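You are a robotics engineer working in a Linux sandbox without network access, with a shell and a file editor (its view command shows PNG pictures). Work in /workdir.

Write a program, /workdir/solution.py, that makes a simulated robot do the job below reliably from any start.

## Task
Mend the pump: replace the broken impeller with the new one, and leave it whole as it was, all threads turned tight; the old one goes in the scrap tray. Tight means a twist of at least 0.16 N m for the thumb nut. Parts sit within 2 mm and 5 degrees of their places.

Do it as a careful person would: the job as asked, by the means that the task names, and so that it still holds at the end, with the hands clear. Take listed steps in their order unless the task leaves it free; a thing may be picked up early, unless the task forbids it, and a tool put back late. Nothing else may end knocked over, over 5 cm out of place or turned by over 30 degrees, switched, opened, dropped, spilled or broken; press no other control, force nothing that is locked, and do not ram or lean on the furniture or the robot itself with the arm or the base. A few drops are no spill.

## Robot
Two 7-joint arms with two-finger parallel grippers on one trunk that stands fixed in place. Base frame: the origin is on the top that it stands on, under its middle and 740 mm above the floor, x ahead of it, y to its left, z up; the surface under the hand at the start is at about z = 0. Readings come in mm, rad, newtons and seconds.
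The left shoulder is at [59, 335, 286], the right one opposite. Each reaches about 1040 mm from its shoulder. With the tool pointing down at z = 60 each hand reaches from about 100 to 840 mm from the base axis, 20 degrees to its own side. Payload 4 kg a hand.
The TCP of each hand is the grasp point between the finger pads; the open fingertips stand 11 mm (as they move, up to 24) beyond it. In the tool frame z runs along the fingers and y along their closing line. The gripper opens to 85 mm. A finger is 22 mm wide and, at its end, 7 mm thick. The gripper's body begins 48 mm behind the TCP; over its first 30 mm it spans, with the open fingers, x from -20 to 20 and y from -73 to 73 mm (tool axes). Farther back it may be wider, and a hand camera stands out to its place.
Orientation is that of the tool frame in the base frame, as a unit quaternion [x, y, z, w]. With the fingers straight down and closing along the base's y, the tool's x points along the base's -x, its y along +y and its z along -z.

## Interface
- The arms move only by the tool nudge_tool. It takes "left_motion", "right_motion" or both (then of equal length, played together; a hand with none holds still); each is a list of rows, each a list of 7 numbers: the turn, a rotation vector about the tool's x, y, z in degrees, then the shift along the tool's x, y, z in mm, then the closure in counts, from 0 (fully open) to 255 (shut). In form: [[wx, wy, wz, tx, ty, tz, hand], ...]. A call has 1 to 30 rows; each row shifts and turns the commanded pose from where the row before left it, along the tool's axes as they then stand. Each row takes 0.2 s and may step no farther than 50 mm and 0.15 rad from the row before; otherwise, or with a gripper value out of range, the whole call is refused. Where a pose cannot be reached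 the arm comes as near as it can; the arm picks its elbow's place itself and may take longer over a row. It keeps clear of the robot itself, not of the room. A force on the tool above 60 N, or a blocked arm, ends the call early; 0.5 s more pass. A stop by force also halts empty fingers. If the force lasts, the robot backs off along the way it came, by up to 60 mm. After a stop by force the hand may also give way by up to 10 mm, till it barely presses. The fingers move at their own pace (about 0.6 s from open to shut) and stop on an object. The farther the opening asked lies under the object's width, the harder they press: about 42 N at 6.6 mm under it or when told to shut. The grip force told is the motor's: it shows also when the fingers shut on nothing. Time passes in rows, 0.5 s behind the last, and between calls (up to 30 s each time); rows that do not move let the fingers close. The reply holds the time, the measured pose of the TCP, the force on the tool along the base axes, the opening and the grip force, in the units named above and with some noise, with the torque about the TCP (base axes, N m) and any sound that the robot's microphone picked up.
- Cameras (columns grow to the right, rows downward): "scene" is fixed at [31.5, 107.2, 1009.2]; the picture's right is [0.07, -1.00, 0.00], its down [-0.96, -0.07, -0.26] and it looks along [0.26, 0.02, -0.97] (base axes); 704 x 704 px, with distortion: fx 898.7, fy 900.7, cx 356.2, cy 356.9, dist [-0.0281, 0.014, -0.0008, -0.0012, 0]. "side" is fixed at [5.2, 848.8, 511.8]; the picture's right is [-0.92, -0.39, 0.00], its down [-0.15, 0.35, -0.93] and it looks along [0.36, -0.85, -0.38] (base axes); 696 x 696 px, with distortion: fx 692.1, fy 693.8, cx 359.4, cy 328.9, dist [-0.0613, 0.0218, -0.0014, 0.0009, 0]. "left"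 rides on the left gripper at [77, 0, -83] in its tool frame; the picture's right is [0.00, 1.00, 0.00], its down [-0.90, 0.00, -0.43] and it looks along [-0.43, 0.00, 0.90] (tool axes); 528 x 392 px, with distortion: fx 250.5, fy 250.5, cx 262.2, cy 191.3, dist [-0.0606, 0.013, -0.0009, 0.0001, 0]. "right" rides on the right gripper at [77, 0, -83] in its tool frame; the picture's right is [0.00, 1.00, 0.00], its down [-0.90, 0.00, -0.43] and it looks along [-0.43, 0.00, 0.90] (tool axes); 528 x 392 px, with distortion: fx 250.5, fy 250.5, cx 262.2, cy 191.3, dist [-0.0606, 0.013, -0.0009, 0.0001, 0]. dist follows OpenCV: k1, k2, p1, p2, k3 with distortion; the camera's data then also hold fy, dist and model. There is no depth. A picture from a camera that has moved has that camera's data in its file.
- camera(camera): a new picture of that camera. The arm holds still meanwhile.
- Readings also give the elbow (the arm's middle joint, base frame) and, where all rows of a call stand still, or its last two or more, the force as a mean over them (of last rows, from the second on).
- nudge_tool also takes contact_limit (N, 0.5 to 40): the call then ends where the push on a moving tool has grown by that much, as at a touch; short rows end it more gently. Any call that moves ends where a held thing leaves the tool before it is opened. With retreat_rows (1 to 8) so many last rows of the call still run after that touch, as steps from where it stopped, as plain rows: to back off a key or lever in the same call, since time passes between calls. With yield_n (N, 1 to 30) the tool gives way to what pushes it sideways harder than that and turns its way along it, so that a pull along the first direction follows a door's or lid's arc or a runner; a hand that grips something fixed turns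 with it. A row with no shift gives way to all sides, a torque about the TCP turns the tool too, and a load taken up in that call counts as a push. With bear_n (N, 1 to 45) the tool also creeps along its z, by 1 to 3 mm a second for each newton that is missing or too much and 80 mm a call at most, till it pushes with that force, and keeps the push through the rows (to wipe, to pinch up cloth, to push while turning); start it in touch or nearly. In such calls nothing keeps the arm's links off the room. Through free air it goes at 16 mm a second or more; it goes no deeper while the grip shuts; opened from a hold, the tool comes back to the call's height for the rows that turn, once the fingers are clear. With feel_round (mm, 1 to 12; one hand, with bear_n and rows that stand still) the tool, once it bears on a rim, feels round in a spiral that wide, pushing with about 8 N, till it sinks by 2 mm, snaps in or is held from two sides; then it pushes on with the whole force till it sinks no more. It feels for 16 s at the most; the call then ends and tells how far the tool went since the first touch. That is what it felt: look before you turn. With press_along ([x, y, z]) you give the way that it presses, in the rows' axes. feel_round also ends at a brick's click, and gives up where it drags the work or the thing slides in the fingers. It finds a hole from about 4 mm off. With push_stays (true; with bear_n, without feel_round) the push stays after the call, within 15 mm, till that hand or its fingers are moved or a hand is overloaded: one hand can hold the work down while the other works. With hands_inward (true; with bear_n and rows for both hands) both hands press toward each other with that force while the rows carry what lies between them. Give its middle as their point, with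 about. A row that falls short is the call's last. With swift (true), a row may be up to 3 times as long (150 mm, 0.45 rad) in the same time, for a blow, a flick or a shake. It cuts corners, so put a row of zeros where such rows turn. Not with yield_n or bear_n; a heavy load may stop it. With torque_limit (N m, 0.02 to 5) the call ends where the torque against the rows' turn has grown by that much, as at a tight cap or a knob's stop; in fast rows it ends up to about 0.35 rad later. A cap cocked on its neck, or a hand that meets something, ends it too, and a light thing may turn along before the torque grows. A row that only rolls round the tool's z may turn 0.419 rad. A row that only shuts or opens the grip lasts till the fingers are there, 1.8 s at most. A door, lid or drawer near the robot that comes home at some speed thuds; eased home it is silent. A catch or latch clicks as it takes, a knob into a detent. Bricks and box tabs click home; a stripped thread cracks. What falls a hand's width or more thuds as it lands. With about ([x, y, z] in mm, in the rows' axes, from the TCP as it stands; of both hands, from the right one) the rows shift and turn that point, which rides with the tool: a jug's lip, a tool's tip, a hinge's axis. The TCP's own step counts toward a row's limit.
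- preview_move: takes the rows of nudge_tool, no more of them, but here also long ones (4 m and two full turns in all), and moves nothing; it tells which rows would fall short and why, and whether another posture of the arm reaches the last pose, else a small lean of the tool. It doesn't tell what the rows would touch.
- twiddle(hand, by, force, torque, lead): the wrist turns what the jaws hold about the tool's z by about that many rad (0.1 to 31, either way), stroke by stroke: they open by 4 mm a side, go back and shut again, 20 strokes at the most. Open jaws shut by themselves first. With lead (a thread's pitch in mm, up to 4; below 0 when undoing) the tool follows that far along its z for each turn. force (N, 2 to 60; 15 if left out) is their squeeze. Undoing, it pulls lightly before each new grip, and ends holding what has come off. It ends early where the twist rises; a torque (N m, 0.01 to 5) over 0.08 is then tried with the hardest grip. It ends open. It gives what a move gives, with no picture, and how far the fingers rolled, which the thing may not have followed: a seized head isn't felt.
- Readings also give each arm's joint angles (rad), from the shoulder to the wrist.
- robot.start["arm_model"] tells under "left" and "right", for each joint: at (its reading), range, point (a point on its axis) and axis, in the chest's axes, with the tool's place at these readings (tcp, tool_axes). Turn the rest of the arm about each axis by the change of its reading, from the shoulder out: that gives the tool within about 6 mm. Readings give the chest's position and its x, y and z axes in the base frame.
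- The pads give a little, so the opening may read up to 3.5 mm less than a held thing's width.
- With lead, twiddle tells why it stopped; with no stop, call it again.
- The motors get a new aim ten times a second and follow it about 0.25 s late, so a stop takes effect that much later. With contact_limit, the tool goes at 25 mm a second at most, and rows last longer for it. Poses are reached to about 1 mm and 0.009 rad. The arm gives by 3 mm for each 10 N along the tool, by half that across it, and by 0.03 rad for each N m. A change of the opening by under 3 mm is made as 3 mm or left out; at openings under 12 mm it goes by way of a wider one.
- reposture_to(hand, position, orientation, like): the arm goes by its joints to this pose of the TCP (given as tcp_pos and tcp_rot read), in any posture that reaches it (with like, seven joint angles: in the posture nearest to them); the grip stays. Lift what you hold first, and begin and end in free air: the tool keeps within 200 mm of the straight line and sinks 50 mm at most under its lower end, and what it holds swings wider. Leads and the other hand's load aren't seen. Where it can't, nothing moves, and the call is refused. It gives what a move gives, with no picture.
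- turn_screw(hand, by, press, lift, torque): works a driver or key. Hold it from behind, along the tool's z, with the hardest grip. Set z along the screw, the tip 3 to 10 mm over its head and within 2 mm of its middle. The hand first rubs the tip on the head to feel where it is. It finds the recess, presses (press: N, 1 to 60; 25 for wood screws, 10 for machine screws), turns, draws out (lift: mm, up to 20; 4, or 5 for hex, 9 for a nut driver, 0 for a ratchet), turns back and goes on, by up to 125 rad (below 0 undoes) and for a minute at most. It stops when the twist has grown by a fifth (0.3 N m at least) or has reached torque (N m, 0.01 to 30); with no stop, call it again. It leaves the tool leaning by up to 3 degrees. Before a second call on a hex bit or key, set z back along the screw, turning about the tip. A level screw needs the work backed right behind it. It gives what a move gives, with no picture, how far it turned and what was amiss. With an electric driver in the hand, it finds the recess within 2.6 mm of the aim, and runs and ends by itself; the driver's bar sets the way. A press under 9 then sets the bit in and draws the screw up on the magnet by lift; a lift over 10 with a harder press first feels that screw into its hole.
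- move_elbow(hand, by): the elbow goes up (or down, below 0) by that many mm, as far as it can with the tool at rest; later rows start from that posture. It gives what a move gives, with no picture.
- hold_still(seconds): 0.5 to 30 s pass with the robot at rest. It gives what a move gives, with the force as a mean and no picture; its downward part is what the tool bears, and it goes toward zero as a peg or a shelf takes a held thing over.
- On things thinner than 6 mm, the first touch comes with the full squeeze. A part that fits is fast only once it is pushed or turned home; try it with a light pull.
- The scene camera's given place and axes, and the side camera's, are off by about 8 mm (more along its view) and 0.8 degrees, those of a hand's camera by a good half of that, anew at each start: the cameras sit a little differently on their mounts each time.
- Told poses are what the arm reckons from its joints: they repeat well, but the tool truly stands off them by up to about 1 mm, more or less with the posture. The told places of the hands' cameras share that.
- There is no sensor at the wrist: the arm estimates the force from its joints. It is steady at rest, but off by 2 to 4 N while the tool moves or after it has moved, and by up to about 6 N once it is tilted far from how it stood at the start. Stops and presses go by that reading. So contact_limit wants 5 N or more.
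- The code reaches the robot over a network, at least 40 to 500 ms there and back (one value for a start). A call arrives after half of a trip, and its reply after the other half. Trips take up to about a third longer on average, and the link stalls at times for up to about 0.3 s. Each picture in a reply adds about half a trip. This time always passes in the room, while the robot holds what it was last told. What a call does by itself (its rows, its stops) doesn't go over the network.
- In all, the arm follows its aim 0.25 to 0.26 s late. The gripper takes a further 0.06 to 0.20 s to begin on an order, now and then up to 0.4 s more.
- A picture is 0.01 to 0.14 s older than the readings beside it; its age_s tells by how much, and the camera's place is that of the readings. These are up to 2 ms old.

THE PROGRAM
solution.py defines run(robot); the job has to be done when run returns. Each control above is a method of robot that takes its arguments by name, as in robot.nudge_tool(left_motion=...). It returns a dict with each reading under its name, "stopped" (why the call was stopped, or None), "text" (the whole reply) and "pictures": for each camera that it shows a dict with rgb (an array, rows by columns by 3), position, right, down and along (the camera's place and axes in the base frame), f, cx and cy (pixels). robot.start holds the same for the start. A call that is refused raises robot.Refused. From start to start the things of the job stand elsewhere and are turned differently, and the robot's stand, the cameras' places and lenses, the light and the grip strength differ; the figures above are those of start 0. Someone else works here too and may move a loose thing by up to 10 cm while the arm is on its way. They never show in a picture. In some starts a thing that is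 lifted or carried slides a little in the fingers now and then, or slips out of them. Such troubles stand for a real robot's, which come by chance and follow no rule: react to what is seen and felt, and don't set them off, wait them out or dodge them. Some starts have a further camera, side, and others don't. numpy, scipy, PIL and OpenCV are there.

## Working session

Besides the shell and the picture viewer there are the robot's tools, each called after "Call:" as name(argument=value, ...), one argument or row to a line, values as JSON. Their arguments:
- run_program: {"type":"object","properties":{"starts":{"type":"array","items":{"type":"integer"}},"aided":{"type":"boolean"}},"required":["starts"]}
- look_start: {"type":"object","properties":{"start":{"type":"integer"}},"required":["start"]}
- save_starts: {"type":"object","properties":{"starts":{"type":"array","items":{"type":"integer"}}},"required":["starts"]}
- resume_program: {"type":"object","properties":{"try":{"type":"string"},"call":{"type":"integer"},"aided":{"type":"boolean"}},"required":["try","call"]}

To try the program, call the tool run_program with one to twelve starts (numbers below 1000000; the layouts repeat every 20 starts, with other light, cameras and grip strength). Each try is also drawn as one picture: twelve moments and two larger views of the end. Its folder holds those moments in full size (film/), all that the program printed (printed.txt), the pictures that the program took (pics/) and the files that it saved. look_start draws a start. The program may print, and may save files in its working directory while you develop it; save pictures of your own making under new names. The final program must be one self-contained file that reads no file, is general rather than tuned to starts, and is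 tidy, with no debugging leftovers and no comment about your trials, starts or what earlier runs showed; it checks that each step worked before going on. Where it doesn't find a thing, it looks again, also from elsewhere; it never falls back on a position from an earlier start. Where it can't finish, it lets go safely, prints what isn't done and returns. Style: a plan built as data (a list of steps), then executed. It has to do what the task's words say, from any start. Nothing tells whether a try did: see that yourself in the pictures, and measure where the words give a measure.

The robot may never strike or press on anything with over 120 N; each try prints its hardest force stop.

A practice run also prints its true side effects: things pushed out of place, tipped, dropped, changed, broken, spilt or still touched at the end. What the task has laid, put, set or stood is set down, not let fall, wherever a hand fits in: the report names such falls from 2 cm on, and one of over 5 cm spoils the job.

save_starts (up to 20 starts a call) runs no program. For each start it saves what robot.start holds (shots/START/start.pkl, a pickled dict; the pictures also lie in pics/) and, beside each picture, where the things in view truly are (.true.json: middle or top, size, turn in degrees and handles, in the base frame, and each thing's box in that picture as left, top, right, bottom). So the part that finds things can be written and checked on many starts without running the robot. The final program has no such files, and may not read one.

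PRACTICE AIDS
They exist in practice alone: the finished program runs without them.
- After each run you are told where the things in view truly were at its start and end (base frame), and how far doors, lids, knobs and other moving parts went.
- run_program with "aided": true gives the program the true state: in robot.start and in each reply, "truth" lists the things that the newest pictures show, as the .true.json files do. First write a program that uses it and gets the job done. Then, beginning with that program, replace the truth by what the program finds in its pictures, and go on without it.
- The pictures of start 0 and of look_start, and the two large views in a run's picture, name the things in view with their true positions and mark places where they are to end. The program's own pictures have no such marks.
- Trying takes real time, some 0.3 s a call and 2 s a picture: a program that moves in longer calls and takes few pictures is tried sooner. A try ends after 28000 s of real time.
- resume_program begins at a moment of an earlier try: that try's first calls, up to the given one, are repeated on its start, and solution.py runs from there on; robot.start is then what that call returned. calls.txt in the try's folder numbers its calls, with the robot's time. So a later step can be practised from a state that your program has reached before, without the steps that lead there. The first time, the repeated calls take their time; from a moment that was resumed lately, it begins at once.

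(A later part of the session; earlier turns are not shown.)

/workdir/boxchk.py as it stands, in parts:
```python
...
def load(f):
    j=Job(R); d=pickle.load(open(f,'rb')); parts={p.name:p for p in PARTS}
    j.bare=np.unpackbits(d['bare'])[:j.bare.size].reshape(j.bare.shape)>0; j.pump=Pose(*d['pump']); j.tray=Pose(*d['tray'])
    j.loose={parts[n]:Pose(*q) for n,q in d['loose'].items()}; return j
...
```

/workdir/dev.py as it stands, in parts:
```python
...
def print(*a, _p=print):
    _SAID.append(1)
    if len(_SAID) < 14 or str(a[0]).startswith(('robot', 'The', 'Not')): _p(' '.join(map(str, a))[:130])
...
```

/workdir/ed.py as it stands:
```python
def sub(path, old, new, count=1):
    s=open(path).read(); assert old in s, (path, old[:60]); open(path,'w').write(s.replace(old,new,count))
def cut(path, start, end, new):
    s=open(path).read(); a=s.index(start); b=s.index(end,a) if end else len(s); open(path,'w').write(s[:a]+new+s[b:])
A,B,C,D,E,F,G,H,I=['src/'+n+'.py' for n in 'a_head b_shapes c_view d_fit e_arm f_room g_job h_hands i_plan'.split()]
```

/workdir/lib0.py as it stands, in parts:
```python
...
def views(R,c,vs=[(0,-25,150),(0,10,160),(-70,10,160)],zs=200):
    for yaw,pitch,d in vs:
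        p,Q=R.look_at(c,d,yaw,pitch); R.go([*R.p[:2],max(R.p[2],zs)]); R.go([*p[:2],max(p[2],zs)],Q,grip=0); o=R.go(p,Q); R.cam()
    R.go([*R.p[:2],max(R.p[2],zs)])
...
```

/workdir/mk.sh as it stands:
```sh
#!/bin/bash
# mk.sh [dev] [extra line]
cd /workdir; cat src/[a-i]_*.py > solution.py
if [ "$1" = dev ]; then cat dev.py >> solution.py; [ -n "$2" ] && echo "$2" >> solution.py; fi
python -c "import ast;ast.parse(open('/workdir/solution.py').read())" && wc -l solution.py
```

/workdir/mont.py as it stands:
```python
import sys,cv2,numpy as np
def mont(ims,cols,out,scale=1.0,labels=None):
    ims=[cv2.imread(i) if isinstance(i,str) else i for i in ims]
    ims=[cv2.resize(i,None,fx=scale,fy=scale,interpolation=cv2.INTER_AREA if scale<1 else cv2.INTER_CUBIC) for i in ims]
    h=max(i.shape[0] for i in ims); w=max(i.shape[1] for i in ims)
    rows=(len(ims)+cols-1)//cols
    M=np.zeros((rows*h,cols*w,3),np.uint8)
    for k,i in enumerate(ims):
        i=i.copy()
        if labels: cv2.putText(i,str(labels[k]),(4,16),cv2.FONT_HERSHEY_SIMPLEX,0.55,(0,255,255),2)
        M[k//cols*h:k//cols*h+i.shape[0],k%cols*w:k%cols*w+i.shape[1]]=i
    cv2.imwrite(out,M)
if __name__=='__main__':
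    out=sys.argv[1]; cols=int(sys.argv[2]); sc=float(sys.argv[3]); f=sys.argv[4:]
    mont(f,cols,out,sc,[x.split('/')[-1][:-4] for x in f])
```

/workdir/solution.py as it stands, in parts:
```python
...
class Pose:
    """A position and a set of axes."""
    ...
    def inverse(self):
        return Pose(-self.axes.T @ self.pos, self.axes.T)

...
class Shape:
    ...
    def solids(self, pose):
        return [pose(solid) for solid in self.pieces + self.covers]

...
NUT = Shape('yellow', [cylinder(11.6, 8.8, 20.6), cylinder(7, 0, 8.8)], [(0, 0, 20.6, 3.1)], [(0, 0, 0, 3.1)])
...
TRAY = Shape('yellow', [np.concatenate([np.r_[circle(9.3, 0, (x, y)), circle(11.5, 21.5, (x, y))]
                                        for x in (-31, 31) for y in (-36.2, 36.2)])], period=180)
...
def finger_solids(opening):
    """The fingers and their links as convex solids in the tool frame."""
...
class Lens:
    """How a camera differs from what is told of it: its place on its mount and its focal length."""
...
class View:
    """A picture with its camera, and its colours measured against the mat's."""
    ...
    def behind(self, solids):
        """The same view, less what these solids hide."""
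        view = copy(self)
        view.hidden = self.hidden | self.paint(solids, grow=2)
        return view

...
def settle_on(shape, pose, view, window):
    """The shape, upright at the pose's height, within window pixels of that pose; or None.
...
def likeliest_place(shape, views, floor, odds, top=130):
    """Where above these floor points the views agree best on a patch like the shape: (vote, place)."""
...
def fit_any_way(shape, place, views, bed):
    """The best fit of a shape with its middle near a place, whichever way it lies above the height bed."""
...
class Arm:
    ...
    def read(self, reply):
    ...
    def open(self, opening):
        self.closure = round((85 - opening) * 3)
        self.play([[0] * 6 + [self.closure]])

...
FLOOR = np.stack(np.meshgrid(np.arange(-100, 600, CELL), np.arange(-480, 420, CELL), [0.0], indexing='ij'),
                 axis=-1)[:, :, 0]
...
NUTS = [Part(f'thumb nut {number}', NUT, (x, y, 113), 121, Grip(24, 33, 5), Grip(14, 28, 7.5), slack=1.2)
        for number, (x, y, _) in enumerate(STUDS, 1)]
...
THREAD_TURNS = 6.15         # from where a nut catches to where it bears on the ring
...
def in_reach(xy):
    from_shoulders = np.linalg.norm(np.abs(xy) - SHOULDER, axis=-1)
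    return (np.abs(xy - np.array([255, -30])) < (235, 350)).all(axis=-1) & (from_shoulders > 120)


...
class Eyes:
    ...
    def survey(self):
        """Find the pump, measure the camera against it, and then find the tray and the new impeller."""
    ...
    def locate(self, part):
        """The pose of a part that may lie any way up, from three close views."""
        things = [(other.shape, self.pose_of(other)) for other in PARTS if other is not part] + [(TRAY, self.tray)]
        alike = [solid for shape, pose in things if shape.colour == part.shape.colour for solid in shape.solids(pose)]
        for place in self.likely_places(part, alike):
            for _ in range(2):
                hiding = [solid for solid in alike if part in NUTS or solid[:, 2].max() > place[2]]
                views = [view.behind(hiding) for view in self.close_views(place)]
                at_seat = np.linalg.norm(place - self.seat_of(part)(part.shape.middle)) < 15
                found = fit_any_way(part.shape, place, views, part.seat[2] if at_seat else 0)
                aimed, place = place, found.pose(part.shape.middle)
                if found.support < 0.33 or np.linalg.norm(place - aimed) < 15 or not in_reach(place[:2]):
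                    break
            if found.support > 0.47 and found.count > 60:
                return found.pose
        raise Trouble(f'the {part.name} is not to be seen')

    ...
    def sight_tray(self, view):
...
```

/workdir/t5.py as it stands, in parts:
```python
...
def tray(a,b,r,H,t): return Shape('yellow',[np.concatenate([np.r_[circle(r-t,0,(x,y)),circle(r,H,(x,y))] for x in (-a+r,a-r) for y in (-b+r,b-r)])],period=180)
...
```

View /workdir/v/a.png

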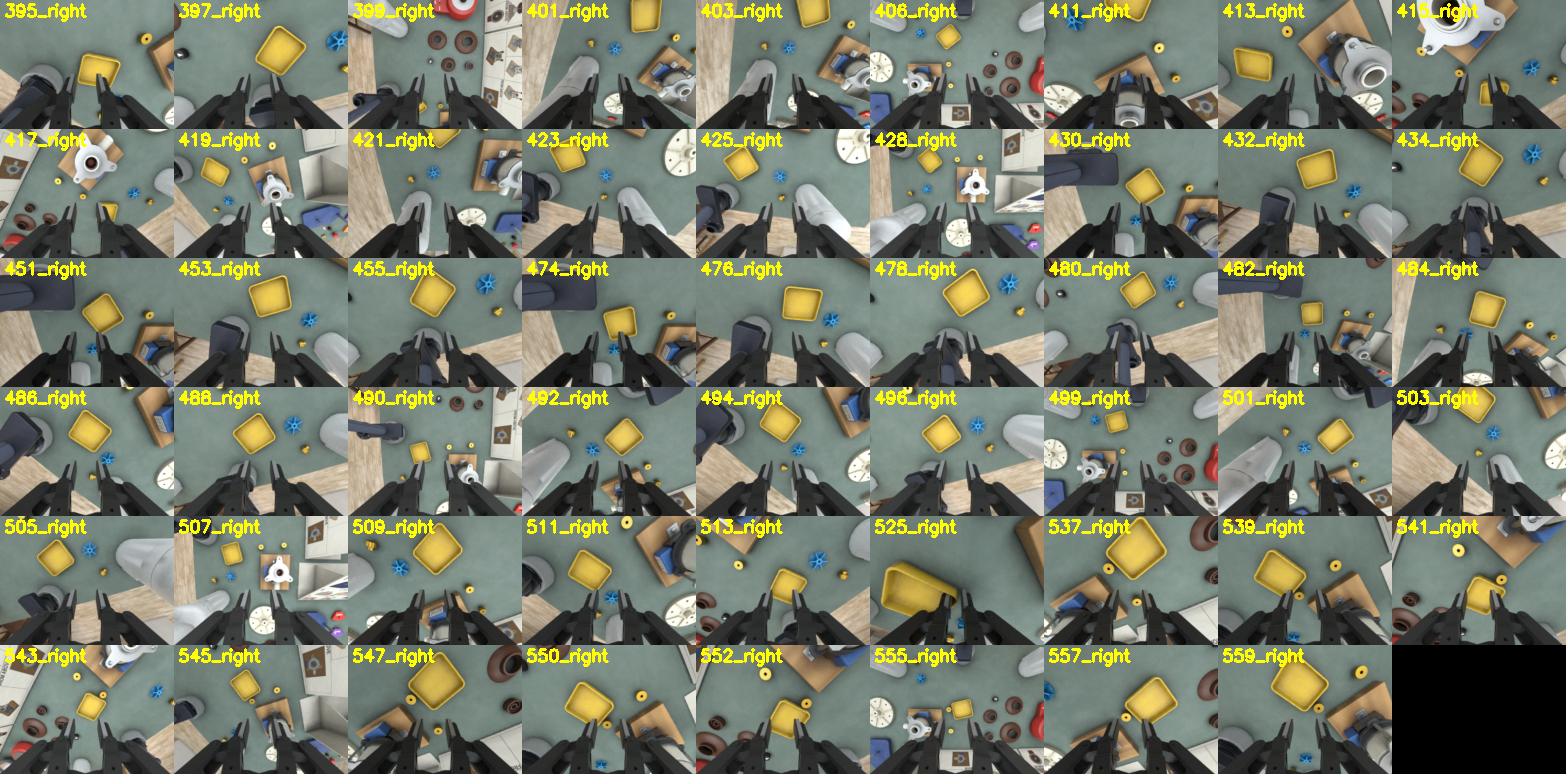

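```bash
cd /workdir; sed -n '/^class View/,$p' src/c_view.py; sed -n '/^def likeliest_place/,$p' src/d_fit.py; sed -n '/^def fit_any_way/,/^def likeliest/p' src/d_fit.py; cat runs/078_start331/pics/430_right.json | head -c 700; sed -n 1,25p srch2.py
```

```text
class View:
    """A picture with its camera, and its colours measured against the mat's."""

    def __init__(self, picture, lens, mat_hint=None, hiding=()):
        axes = np.array([picture['right'], picture['down'], picture['along']], float).T
        self.told = Pose(picture['position'], axes)
        self.lens = lens
        self.focal = np.array([picture['f'], picture.get('fy', picture['f'])], float)
        self.centre = np.array([picture['cx'], picture['cy']], float)
        self.dist = np.array(picture.get('dist', np.zeros(5)), float)
        rgb = cv2.GaussianBlur(np.asarray(picture['rgb'], np.float32), (0, 0), 0.7) + 4
        self.mat = mat_colour(rgb, mat_hint)
        self.rgb = rgb / self.mat.astype(np.float32)
        self.size = rgb.shape[:2]
        self.hidden = self.paint(hiding, grow=2)
        self.maps = {}

    @property
    def camera(self):
        return self.told * self.lens.mount

    def project(self, points):
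        local = self.camera.inverse()(points)
        flat = np.clip(local[..., :2] / np.maximum(local[..., 2:], 1.0), -3, 3)
        k1, k2, p1, p2, k3 = self.dist
        x, y = flat[..., 0], flat[..., 1]
        r2 = np.minimum(x * x + y * y, 2.5)
        gain = 1 + r2 * (k1 + r2 * (k2 + r2 * k3))
        bent = np.stack([x * gain + 2 * p1 * x * y + p2 * (r2 + 2 * x * x),
                         y * gain + 2 * p2 * x * y + p1 * (r2 + 2 * y * y)], axis=-1)
        return bent * self.focal * self.lens.zoom + self.centre

    def on_level(self, pixel, z):
        """Where a pixel's ray meets the level z."""
        bent = (np.reshape(pixel, (1, 1, 2)) - self.centre) / (self.focal * self.lens.zoom)
        flat = cv2.undistortPoints(bent, np.eye(3), self.dist).ravel()
        camera = self.camera
        ray = camera.axes @ [*flat, 1.0]
        return camera.pos + ray * (z - camera.pos[2]) / min(ray[2], -1e-3)

    def paint(self, solids, grow=0):
        """A mask of the pixels that these convex solids cover."""
        mask = np.zeros(self.size, np.uint8)
        for solid in solids:
            hull = cv2.convexHull(np.round(self.project(solid) * 16).astype(np.int32))
            cv2.fillConvexPoly(mask, hull, 1, shift=4)
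        return cv2.dilate(mask, np.ones((2 * grow + 1,) * 2, np.uint8)) > 0

    def behind(self, solids):
        """The same view, less what these solids hide."""
        view = copy(self)
        view.hidden = self.hidden | self.paint(solids, grow=2)
        return view

    def shows(self, pixels, margin=3):
        """Which of these pixels lie in the picture and clear of the fingers."""
        limits = np.array(self.size[::-1]) - 1
        inside = ((pixels >= margin) & (pixels <= limits - margin)).all(axis=-1)
        return inside & ~self.at(self.hidden, pixels)

    def at(self, image, pixels):
        nearest = np.clip(np.round(pixels).astype(int), 0, np.array(self.size[::-1]) - 1)
        return image[nearest[..., 1], nearest[..., 0]]

    def share(self, colour):
        """How much each pixel, from 0 to 1, is of this colour."""
        if colour not in self.maps:
            logs = np.log(self.rgb)
            if colour == 'mat':
                logs = cv2.GaussianBlur(logs, (0, 0), 1.2)
            red, blue = logs[..., 0] - logs[..., 1], logs[..., 2] - logs[..., 1]
            if colour == 'yellow':      # glare that fills the red and the green channel leaves it pale
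                blue *= 1 + 1.5 * ramp(self.rgb[..., 1] * self.mat[1], 240, 255)
            self.maps[colour] = COLOURS[colour](red, blue, logs.mean(axis=2)).astype(np.float32)
        return self.maps[colour]


# Colours by log(red / green), log(blue / green) and log(brightness), all relative to the mat.
COLOURS = {
    'wood': lambda r, b, v: (ramp(r, .14, .24) * ramp(r, .58, .48)
                             * ramp(b, -.08, -.16) * ramp(b, -.65, -.5)),
    'tan': lambda r, b, v: ramp(r, .12, .22) * ramp(b, -.1, -.18) * ramp(b, -.58, -.42),
    'yellow': lambda r, b, v: ramp(b, -.3, -.55) * ramp(r, -.05, .05) * ramp(r, .7, .6),
    'blue': lambda r, b, v: ramp(b - r, .25, .55) * ramp(r, -.05, -.2) * ramp(b, .03, .12),
    'green': lambda r, b, v: ramp(-r - b, .2, .45) * ramp(r, -.05, -.15) * ramp(b, -.05, -.15),
    'red': lambda r, b, v: ramp(r, .4, .7) * ramp(b, -.4, -.25),
    'white': lambda r, b, v: (np.maximum(ramp(v, .15, .3), ramp(r + b, .05, .11) * ramp(v, -.35, -.15))
                              * ramp(np.hypot(r - .1, b - .03), .26, .18)),
    'mat': lambda r, b, v: (ramp(np.abs(r + b + .01), .085, .065) * ramp(np.abs(r - b - .05), .21, .17)
                            * ramp(v, -.7, -.55) * ramp(v, .6, .5)),
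}


def likeliest_place(shape, views, floor, odds, top=130):
    """Where above these floor points the views agree best on a patch like the shape: (vote, place)."""
    maps = [patches(shape, view, 30)[0] for view in views]
    best = 0, None
    for z in range(8, top, 6):
        places = floor + (0, 0, z)
        pixels = [view.project(places) for view in views]
        seen = np.array([view.shows(spots) for view, spots in zip(views, pixels)])
        votes = np.array([view.at(image, spots) for view, image, spots in zip(views, maps, pixels)]) * seen
        vote = odds * votes.sum(axis=0) / (seen.sum(axis=0) + 1) * (seen.sum(axis=0) > 1)
        best = max(best, (vote.max(), places[vote.argmax()]), key=lambda option: option[0])
    return best


def fit_any_way(shape, place, views, bed):
    """The best fit of a shape with its middle near a place, whichever way it lies above the height bed."""
    spins = np.arange(0, shape.period or 1, 15)
    matches = []
    for way in chain(product([0], (0, 180), spins), product(range(0, 360, 30), (45, 90, 135), spins[::3])):
        pose = centred(shape, place, Rotation.from_euler('ZYZ', way, degrees=True).as_matrix())
        scores, poses = zip(*(match_outline(shape, pose, view, 15, [0]) for view in views))
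        matches.append((sum(scores), Pose(np.mean([found.pos for found in poses], axis=0), pose.axes)))
    matches.sort(key=lambda match: -match[0])
    fits = [fit([shape], pose, views, (10,) * 6, (8, 5, 3, 2)) for _, pose in matches[:38]]
    return max(fits, key=lambda found: found.count * found.support ** 2 * (shape.span(found.pose)[0] > bed - 5))


def fit_any_way(shape, place, views, bed):
    """The best fit of a shape with its middle near a place, whichever way it lies above the height bed."""
    spins = np.arange(0, shape.period or 1, 15)
    matches = []
    for way in chain(product([0], (0, 180), spins), product(range(0, 360, 30), (45, 90, 135), spins[::3])):
        pose = centred(shape, place, Rotation.from_euler('ZYZ', way, degrees=True).as_matrix())
        scores, poses = zip(*(match_outline(shape, pose, view, 15, [0]) for view in views))
        matches.append((sum(scores), Pose(np.mean([found.pos for found in poses], axis=0), pose.axes)))
    matches.sort(key=lambda match: -match[0])
    fits = [fit([shape], pose, views, (10,) * 6, (8, 5, 3, 2)) for _, pose in matches[:38]]
    return max(fits, key=lambda found: found.count * found.support ** 2 * (shape.span(found.pose)[0] > bed - 5))


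{"position": [94.9, 26.7, 243.6], "right": [1.0, -0.0031, 0.0017], "down": [-0.0036, -0.9024, 0.4309], "along": [0.0003, -0.4309, -0.9024], "f": 250.5, "cx": 262.2, "cy": 191.3, "fy": 250.5, "dist": [-0.0606, 0.013, -0.0009, 0.0001, 0], "model": "radial", "age_s": 0.114}import sys
exec(open('glare.py').read().split('def cases')[0])
def cases():
    out=[]
    for d in sorted(glob.glob('runs/0[3-7]*')):
        if not os.path.exists(d+'/meta.pkl'): continue
        M=pickle.load(open(d+'/meta.pkl','rb')); fs=sorted(glob.glob(d+'/pics/*_right.png'),key=lambda f:int(os.path.basename(f).split('_')[0]))[1:]
        if len(fs)!=len(M): continue
        for m,f in zip(M,fs):
            if not m['truth'] or m['pump'] is None or m['pos'][2]<200 or m['held']: continue
            for t in m['truth']:
                if t['name'] in SH and 'centre' in t and t['tilt']<3 and t['foot_top_z'][0]<2 and np.linalg.norm(tpose(t).xy-m['pos'][:2])<130: out.append((f,m,t))
    return out
def one(c):
    f,m,t=c; d=json.load(open(f[:-4]+'.json')); d['rgb']=cv2.imread(f)[...,::-1]
    lens=Lens(); lens.adjust(m['lens']); tool=Pose(m['pos'],m['axes']); v=View(d,lens,m['mat'],[tool(s) for s in finger_solids(m['width'])])
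    sh,p=SH[t['name']],tpose(t); res=[]
    first=search(sh,v,0,in_reach); second=[r for r in (settle_on(sh,r.pose,v,20) for r in first) if r]
    truths=[tpose(u).xy for u in m['truth'] if u['name']==t['name'] and 'centre' in u]
    for R in (first,second):
        R=[r for r in R if r.support>0.6 and in_reach(r.pose.xy)]
        r=max(R,key=lambda r:r.count*r.support**2) if R else None
        res.append(min(np.linalg.norm(r.pose.xy-x) for x in truths) if r else np.nan)
    return t['name'],f,res
if __name__=='__main__':
```

```bash
cd /workdir; cat > t11.py <<'E'
import json, glob, os, sys
exec(open('solution.py').read())
np.set_printoptions(precision=1, suppress=True)
D='runs/078_start331/pics/'
def pic(n):
    d=json.load(open(f'{D}{n:03d}_right.json')); d['rgb']=cv2.imread(f'{D}{n:03d}_right.png')[...,::-1]; return d
MOUNT=Pose([77,0,-83],np.array([[0,1,0],[-0.9026,0,-0.4305],[-0.4305,0,0.9026]]).T)
class J(Eyes):
    def __init__(s):
        s.lens,s.mat=Lens(),None; s.bare=np.zeros(FLOOR.shape[:2],bool); s.pump=s.tray=None; s.loose={}; s.held=None; s.turns={n:THREAD_TURNS for n in NUTS}; s.width=85
        s.arm=type('A',(),dict(stance=np.zeros(5)))()
    def travel(s,g): pass
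    def look_down(s,*a,**k): return s.look()
    def look(s):
        d=pic(next(s.seq)); tool=Pose(d['position'],np.array([d['right'],d['down'],d['along']]).T)*MOUNT.inverse()
        return View(d,s.lens,s.mat,[tool(x) for x in finger_solids(s.width)])
j=J(); j.seq=iter([8,11,13,16,18,21,23,29,32]); j.survey(); print('pump',j.pump.pos,'tray',j.tray.pos,j.tray.yaw)
j.width=33
ims=[]
for seq,place in (((430,432,434),None),((451,453,455),None),((509,511,513),None)):
    j.seq=iter(seq); vs=[j.look() for _ in range(3)]
    f=settle_on(TRAY,j.tray,vs[1],10); print('tray now', f and (f.pose.pos,f.pose.yaw,f.support))
    for n,v in zip(seq,vs):
        im=cv2.imread(f'{D}{n:03d}_right.png'); h=v.behind(TRAY.solids(j.tray)).hidden; im[h]=im[h]//2+(100,0,60); ims.append(im)
from mont import mont; mont(ims,3,'v/a.png',0.8)
E
time python t11.py
```

```text
pump [ 367.1 -188.7    0. ] tray [145.4 -77.    0. ] 41.838374045523516
tray now (array([138.6, -69.2,   0. ]), np.float64(37.48155429688118), 1.0)
tray now (array([138.5, -69.6,   0. ]), np.float64(37.48467482090544), 1.0)
tray now None
real	0m9.351s
user	0m8.706s
sys	0m0.228s
```

```bash
cd /workdir; python - <<'E'
from ed import *
sub(G, '''        """The pose of a part that may lie any way up, from three close views."""
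''', '''        """The pose of a part that may lie any way up, from three close views."""
        if part.shape.colour == TRAY.colour:        # if the tray has shifted, its corners could pass for the part
            self.sight_tray(self.look_down(self.tray.xy))
''')
E
./mk.sh && python -m py_compile solution.py && awk 'length>120' solution.py; diff solution.py /tmp/solution_077.py; cp solution.py /tmp/solution_079.py
cat >> t11.py <<'E'
j.seq=iter([432,434,430]); j.arm.lower=lambda *a,**k:0; print(j.sight_tray(j.look()), j.tray.pos, j.tray.yaw)
for seq in ((430,432,434),(451,453,455)):
  for name,tray in (('stale',Pose([145.4,-77,0],yaw=41.8)),('fresh',j.tray)):
    j.seq=iter(seq); vs=[j.look().behind(TRAY.solids(tray)) for _ in range(3)]
    floor=FLOOR[::2,::2][in_reach(FLOOR[::2,::2,:2])]; floor=floor[np.linalg.norm(floor[:,:2]-tray.xy,axis=1)<90]
    vote,place=likeliest_place(NUT,vs,floor,1); f=fit_any_way(NUT,place,vs,0); print(seq,name,round(vote,3),place,round(f.support,2),f.count)
E
time python t11.py
```

```text
1753 solution.py
1056,1057d1055
<         if part.shape.colour == TRAY.colour:        # if the tray has shifted, its corners could pass for the part
<             self.sight_tray(self.look_down(self.tray.xy))
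pump [ 367.1 -188.7    0. ] tray [145.4 -77.    0. ] 41.838374045523516
tray now (array([138.6, -69.2,   0. ]), np.float64(37.48155429688118), 1.0)
tray now (array([138.5, -69.6,   0. ]), np.float64(37.48467482090544), 1.0)
tray now None
True [138.6 -69.2   0. ] 37.48155429688118
(430, 432, 434) stale 0.174 [ 90. -50.  14.] 0.69 63
(430, 432, 434) fresh 0.141 [215. -40.  86.] 0.26 26
(451, 453, 455) stale 0.17 [ 90. -50.  14.] 0.67 62
(451, 453, 455) fresh 0.144 [210. -40.  92.] 0.2 25
real	0m18.025s
user	0m17.620s
sys	0m0.088s
```

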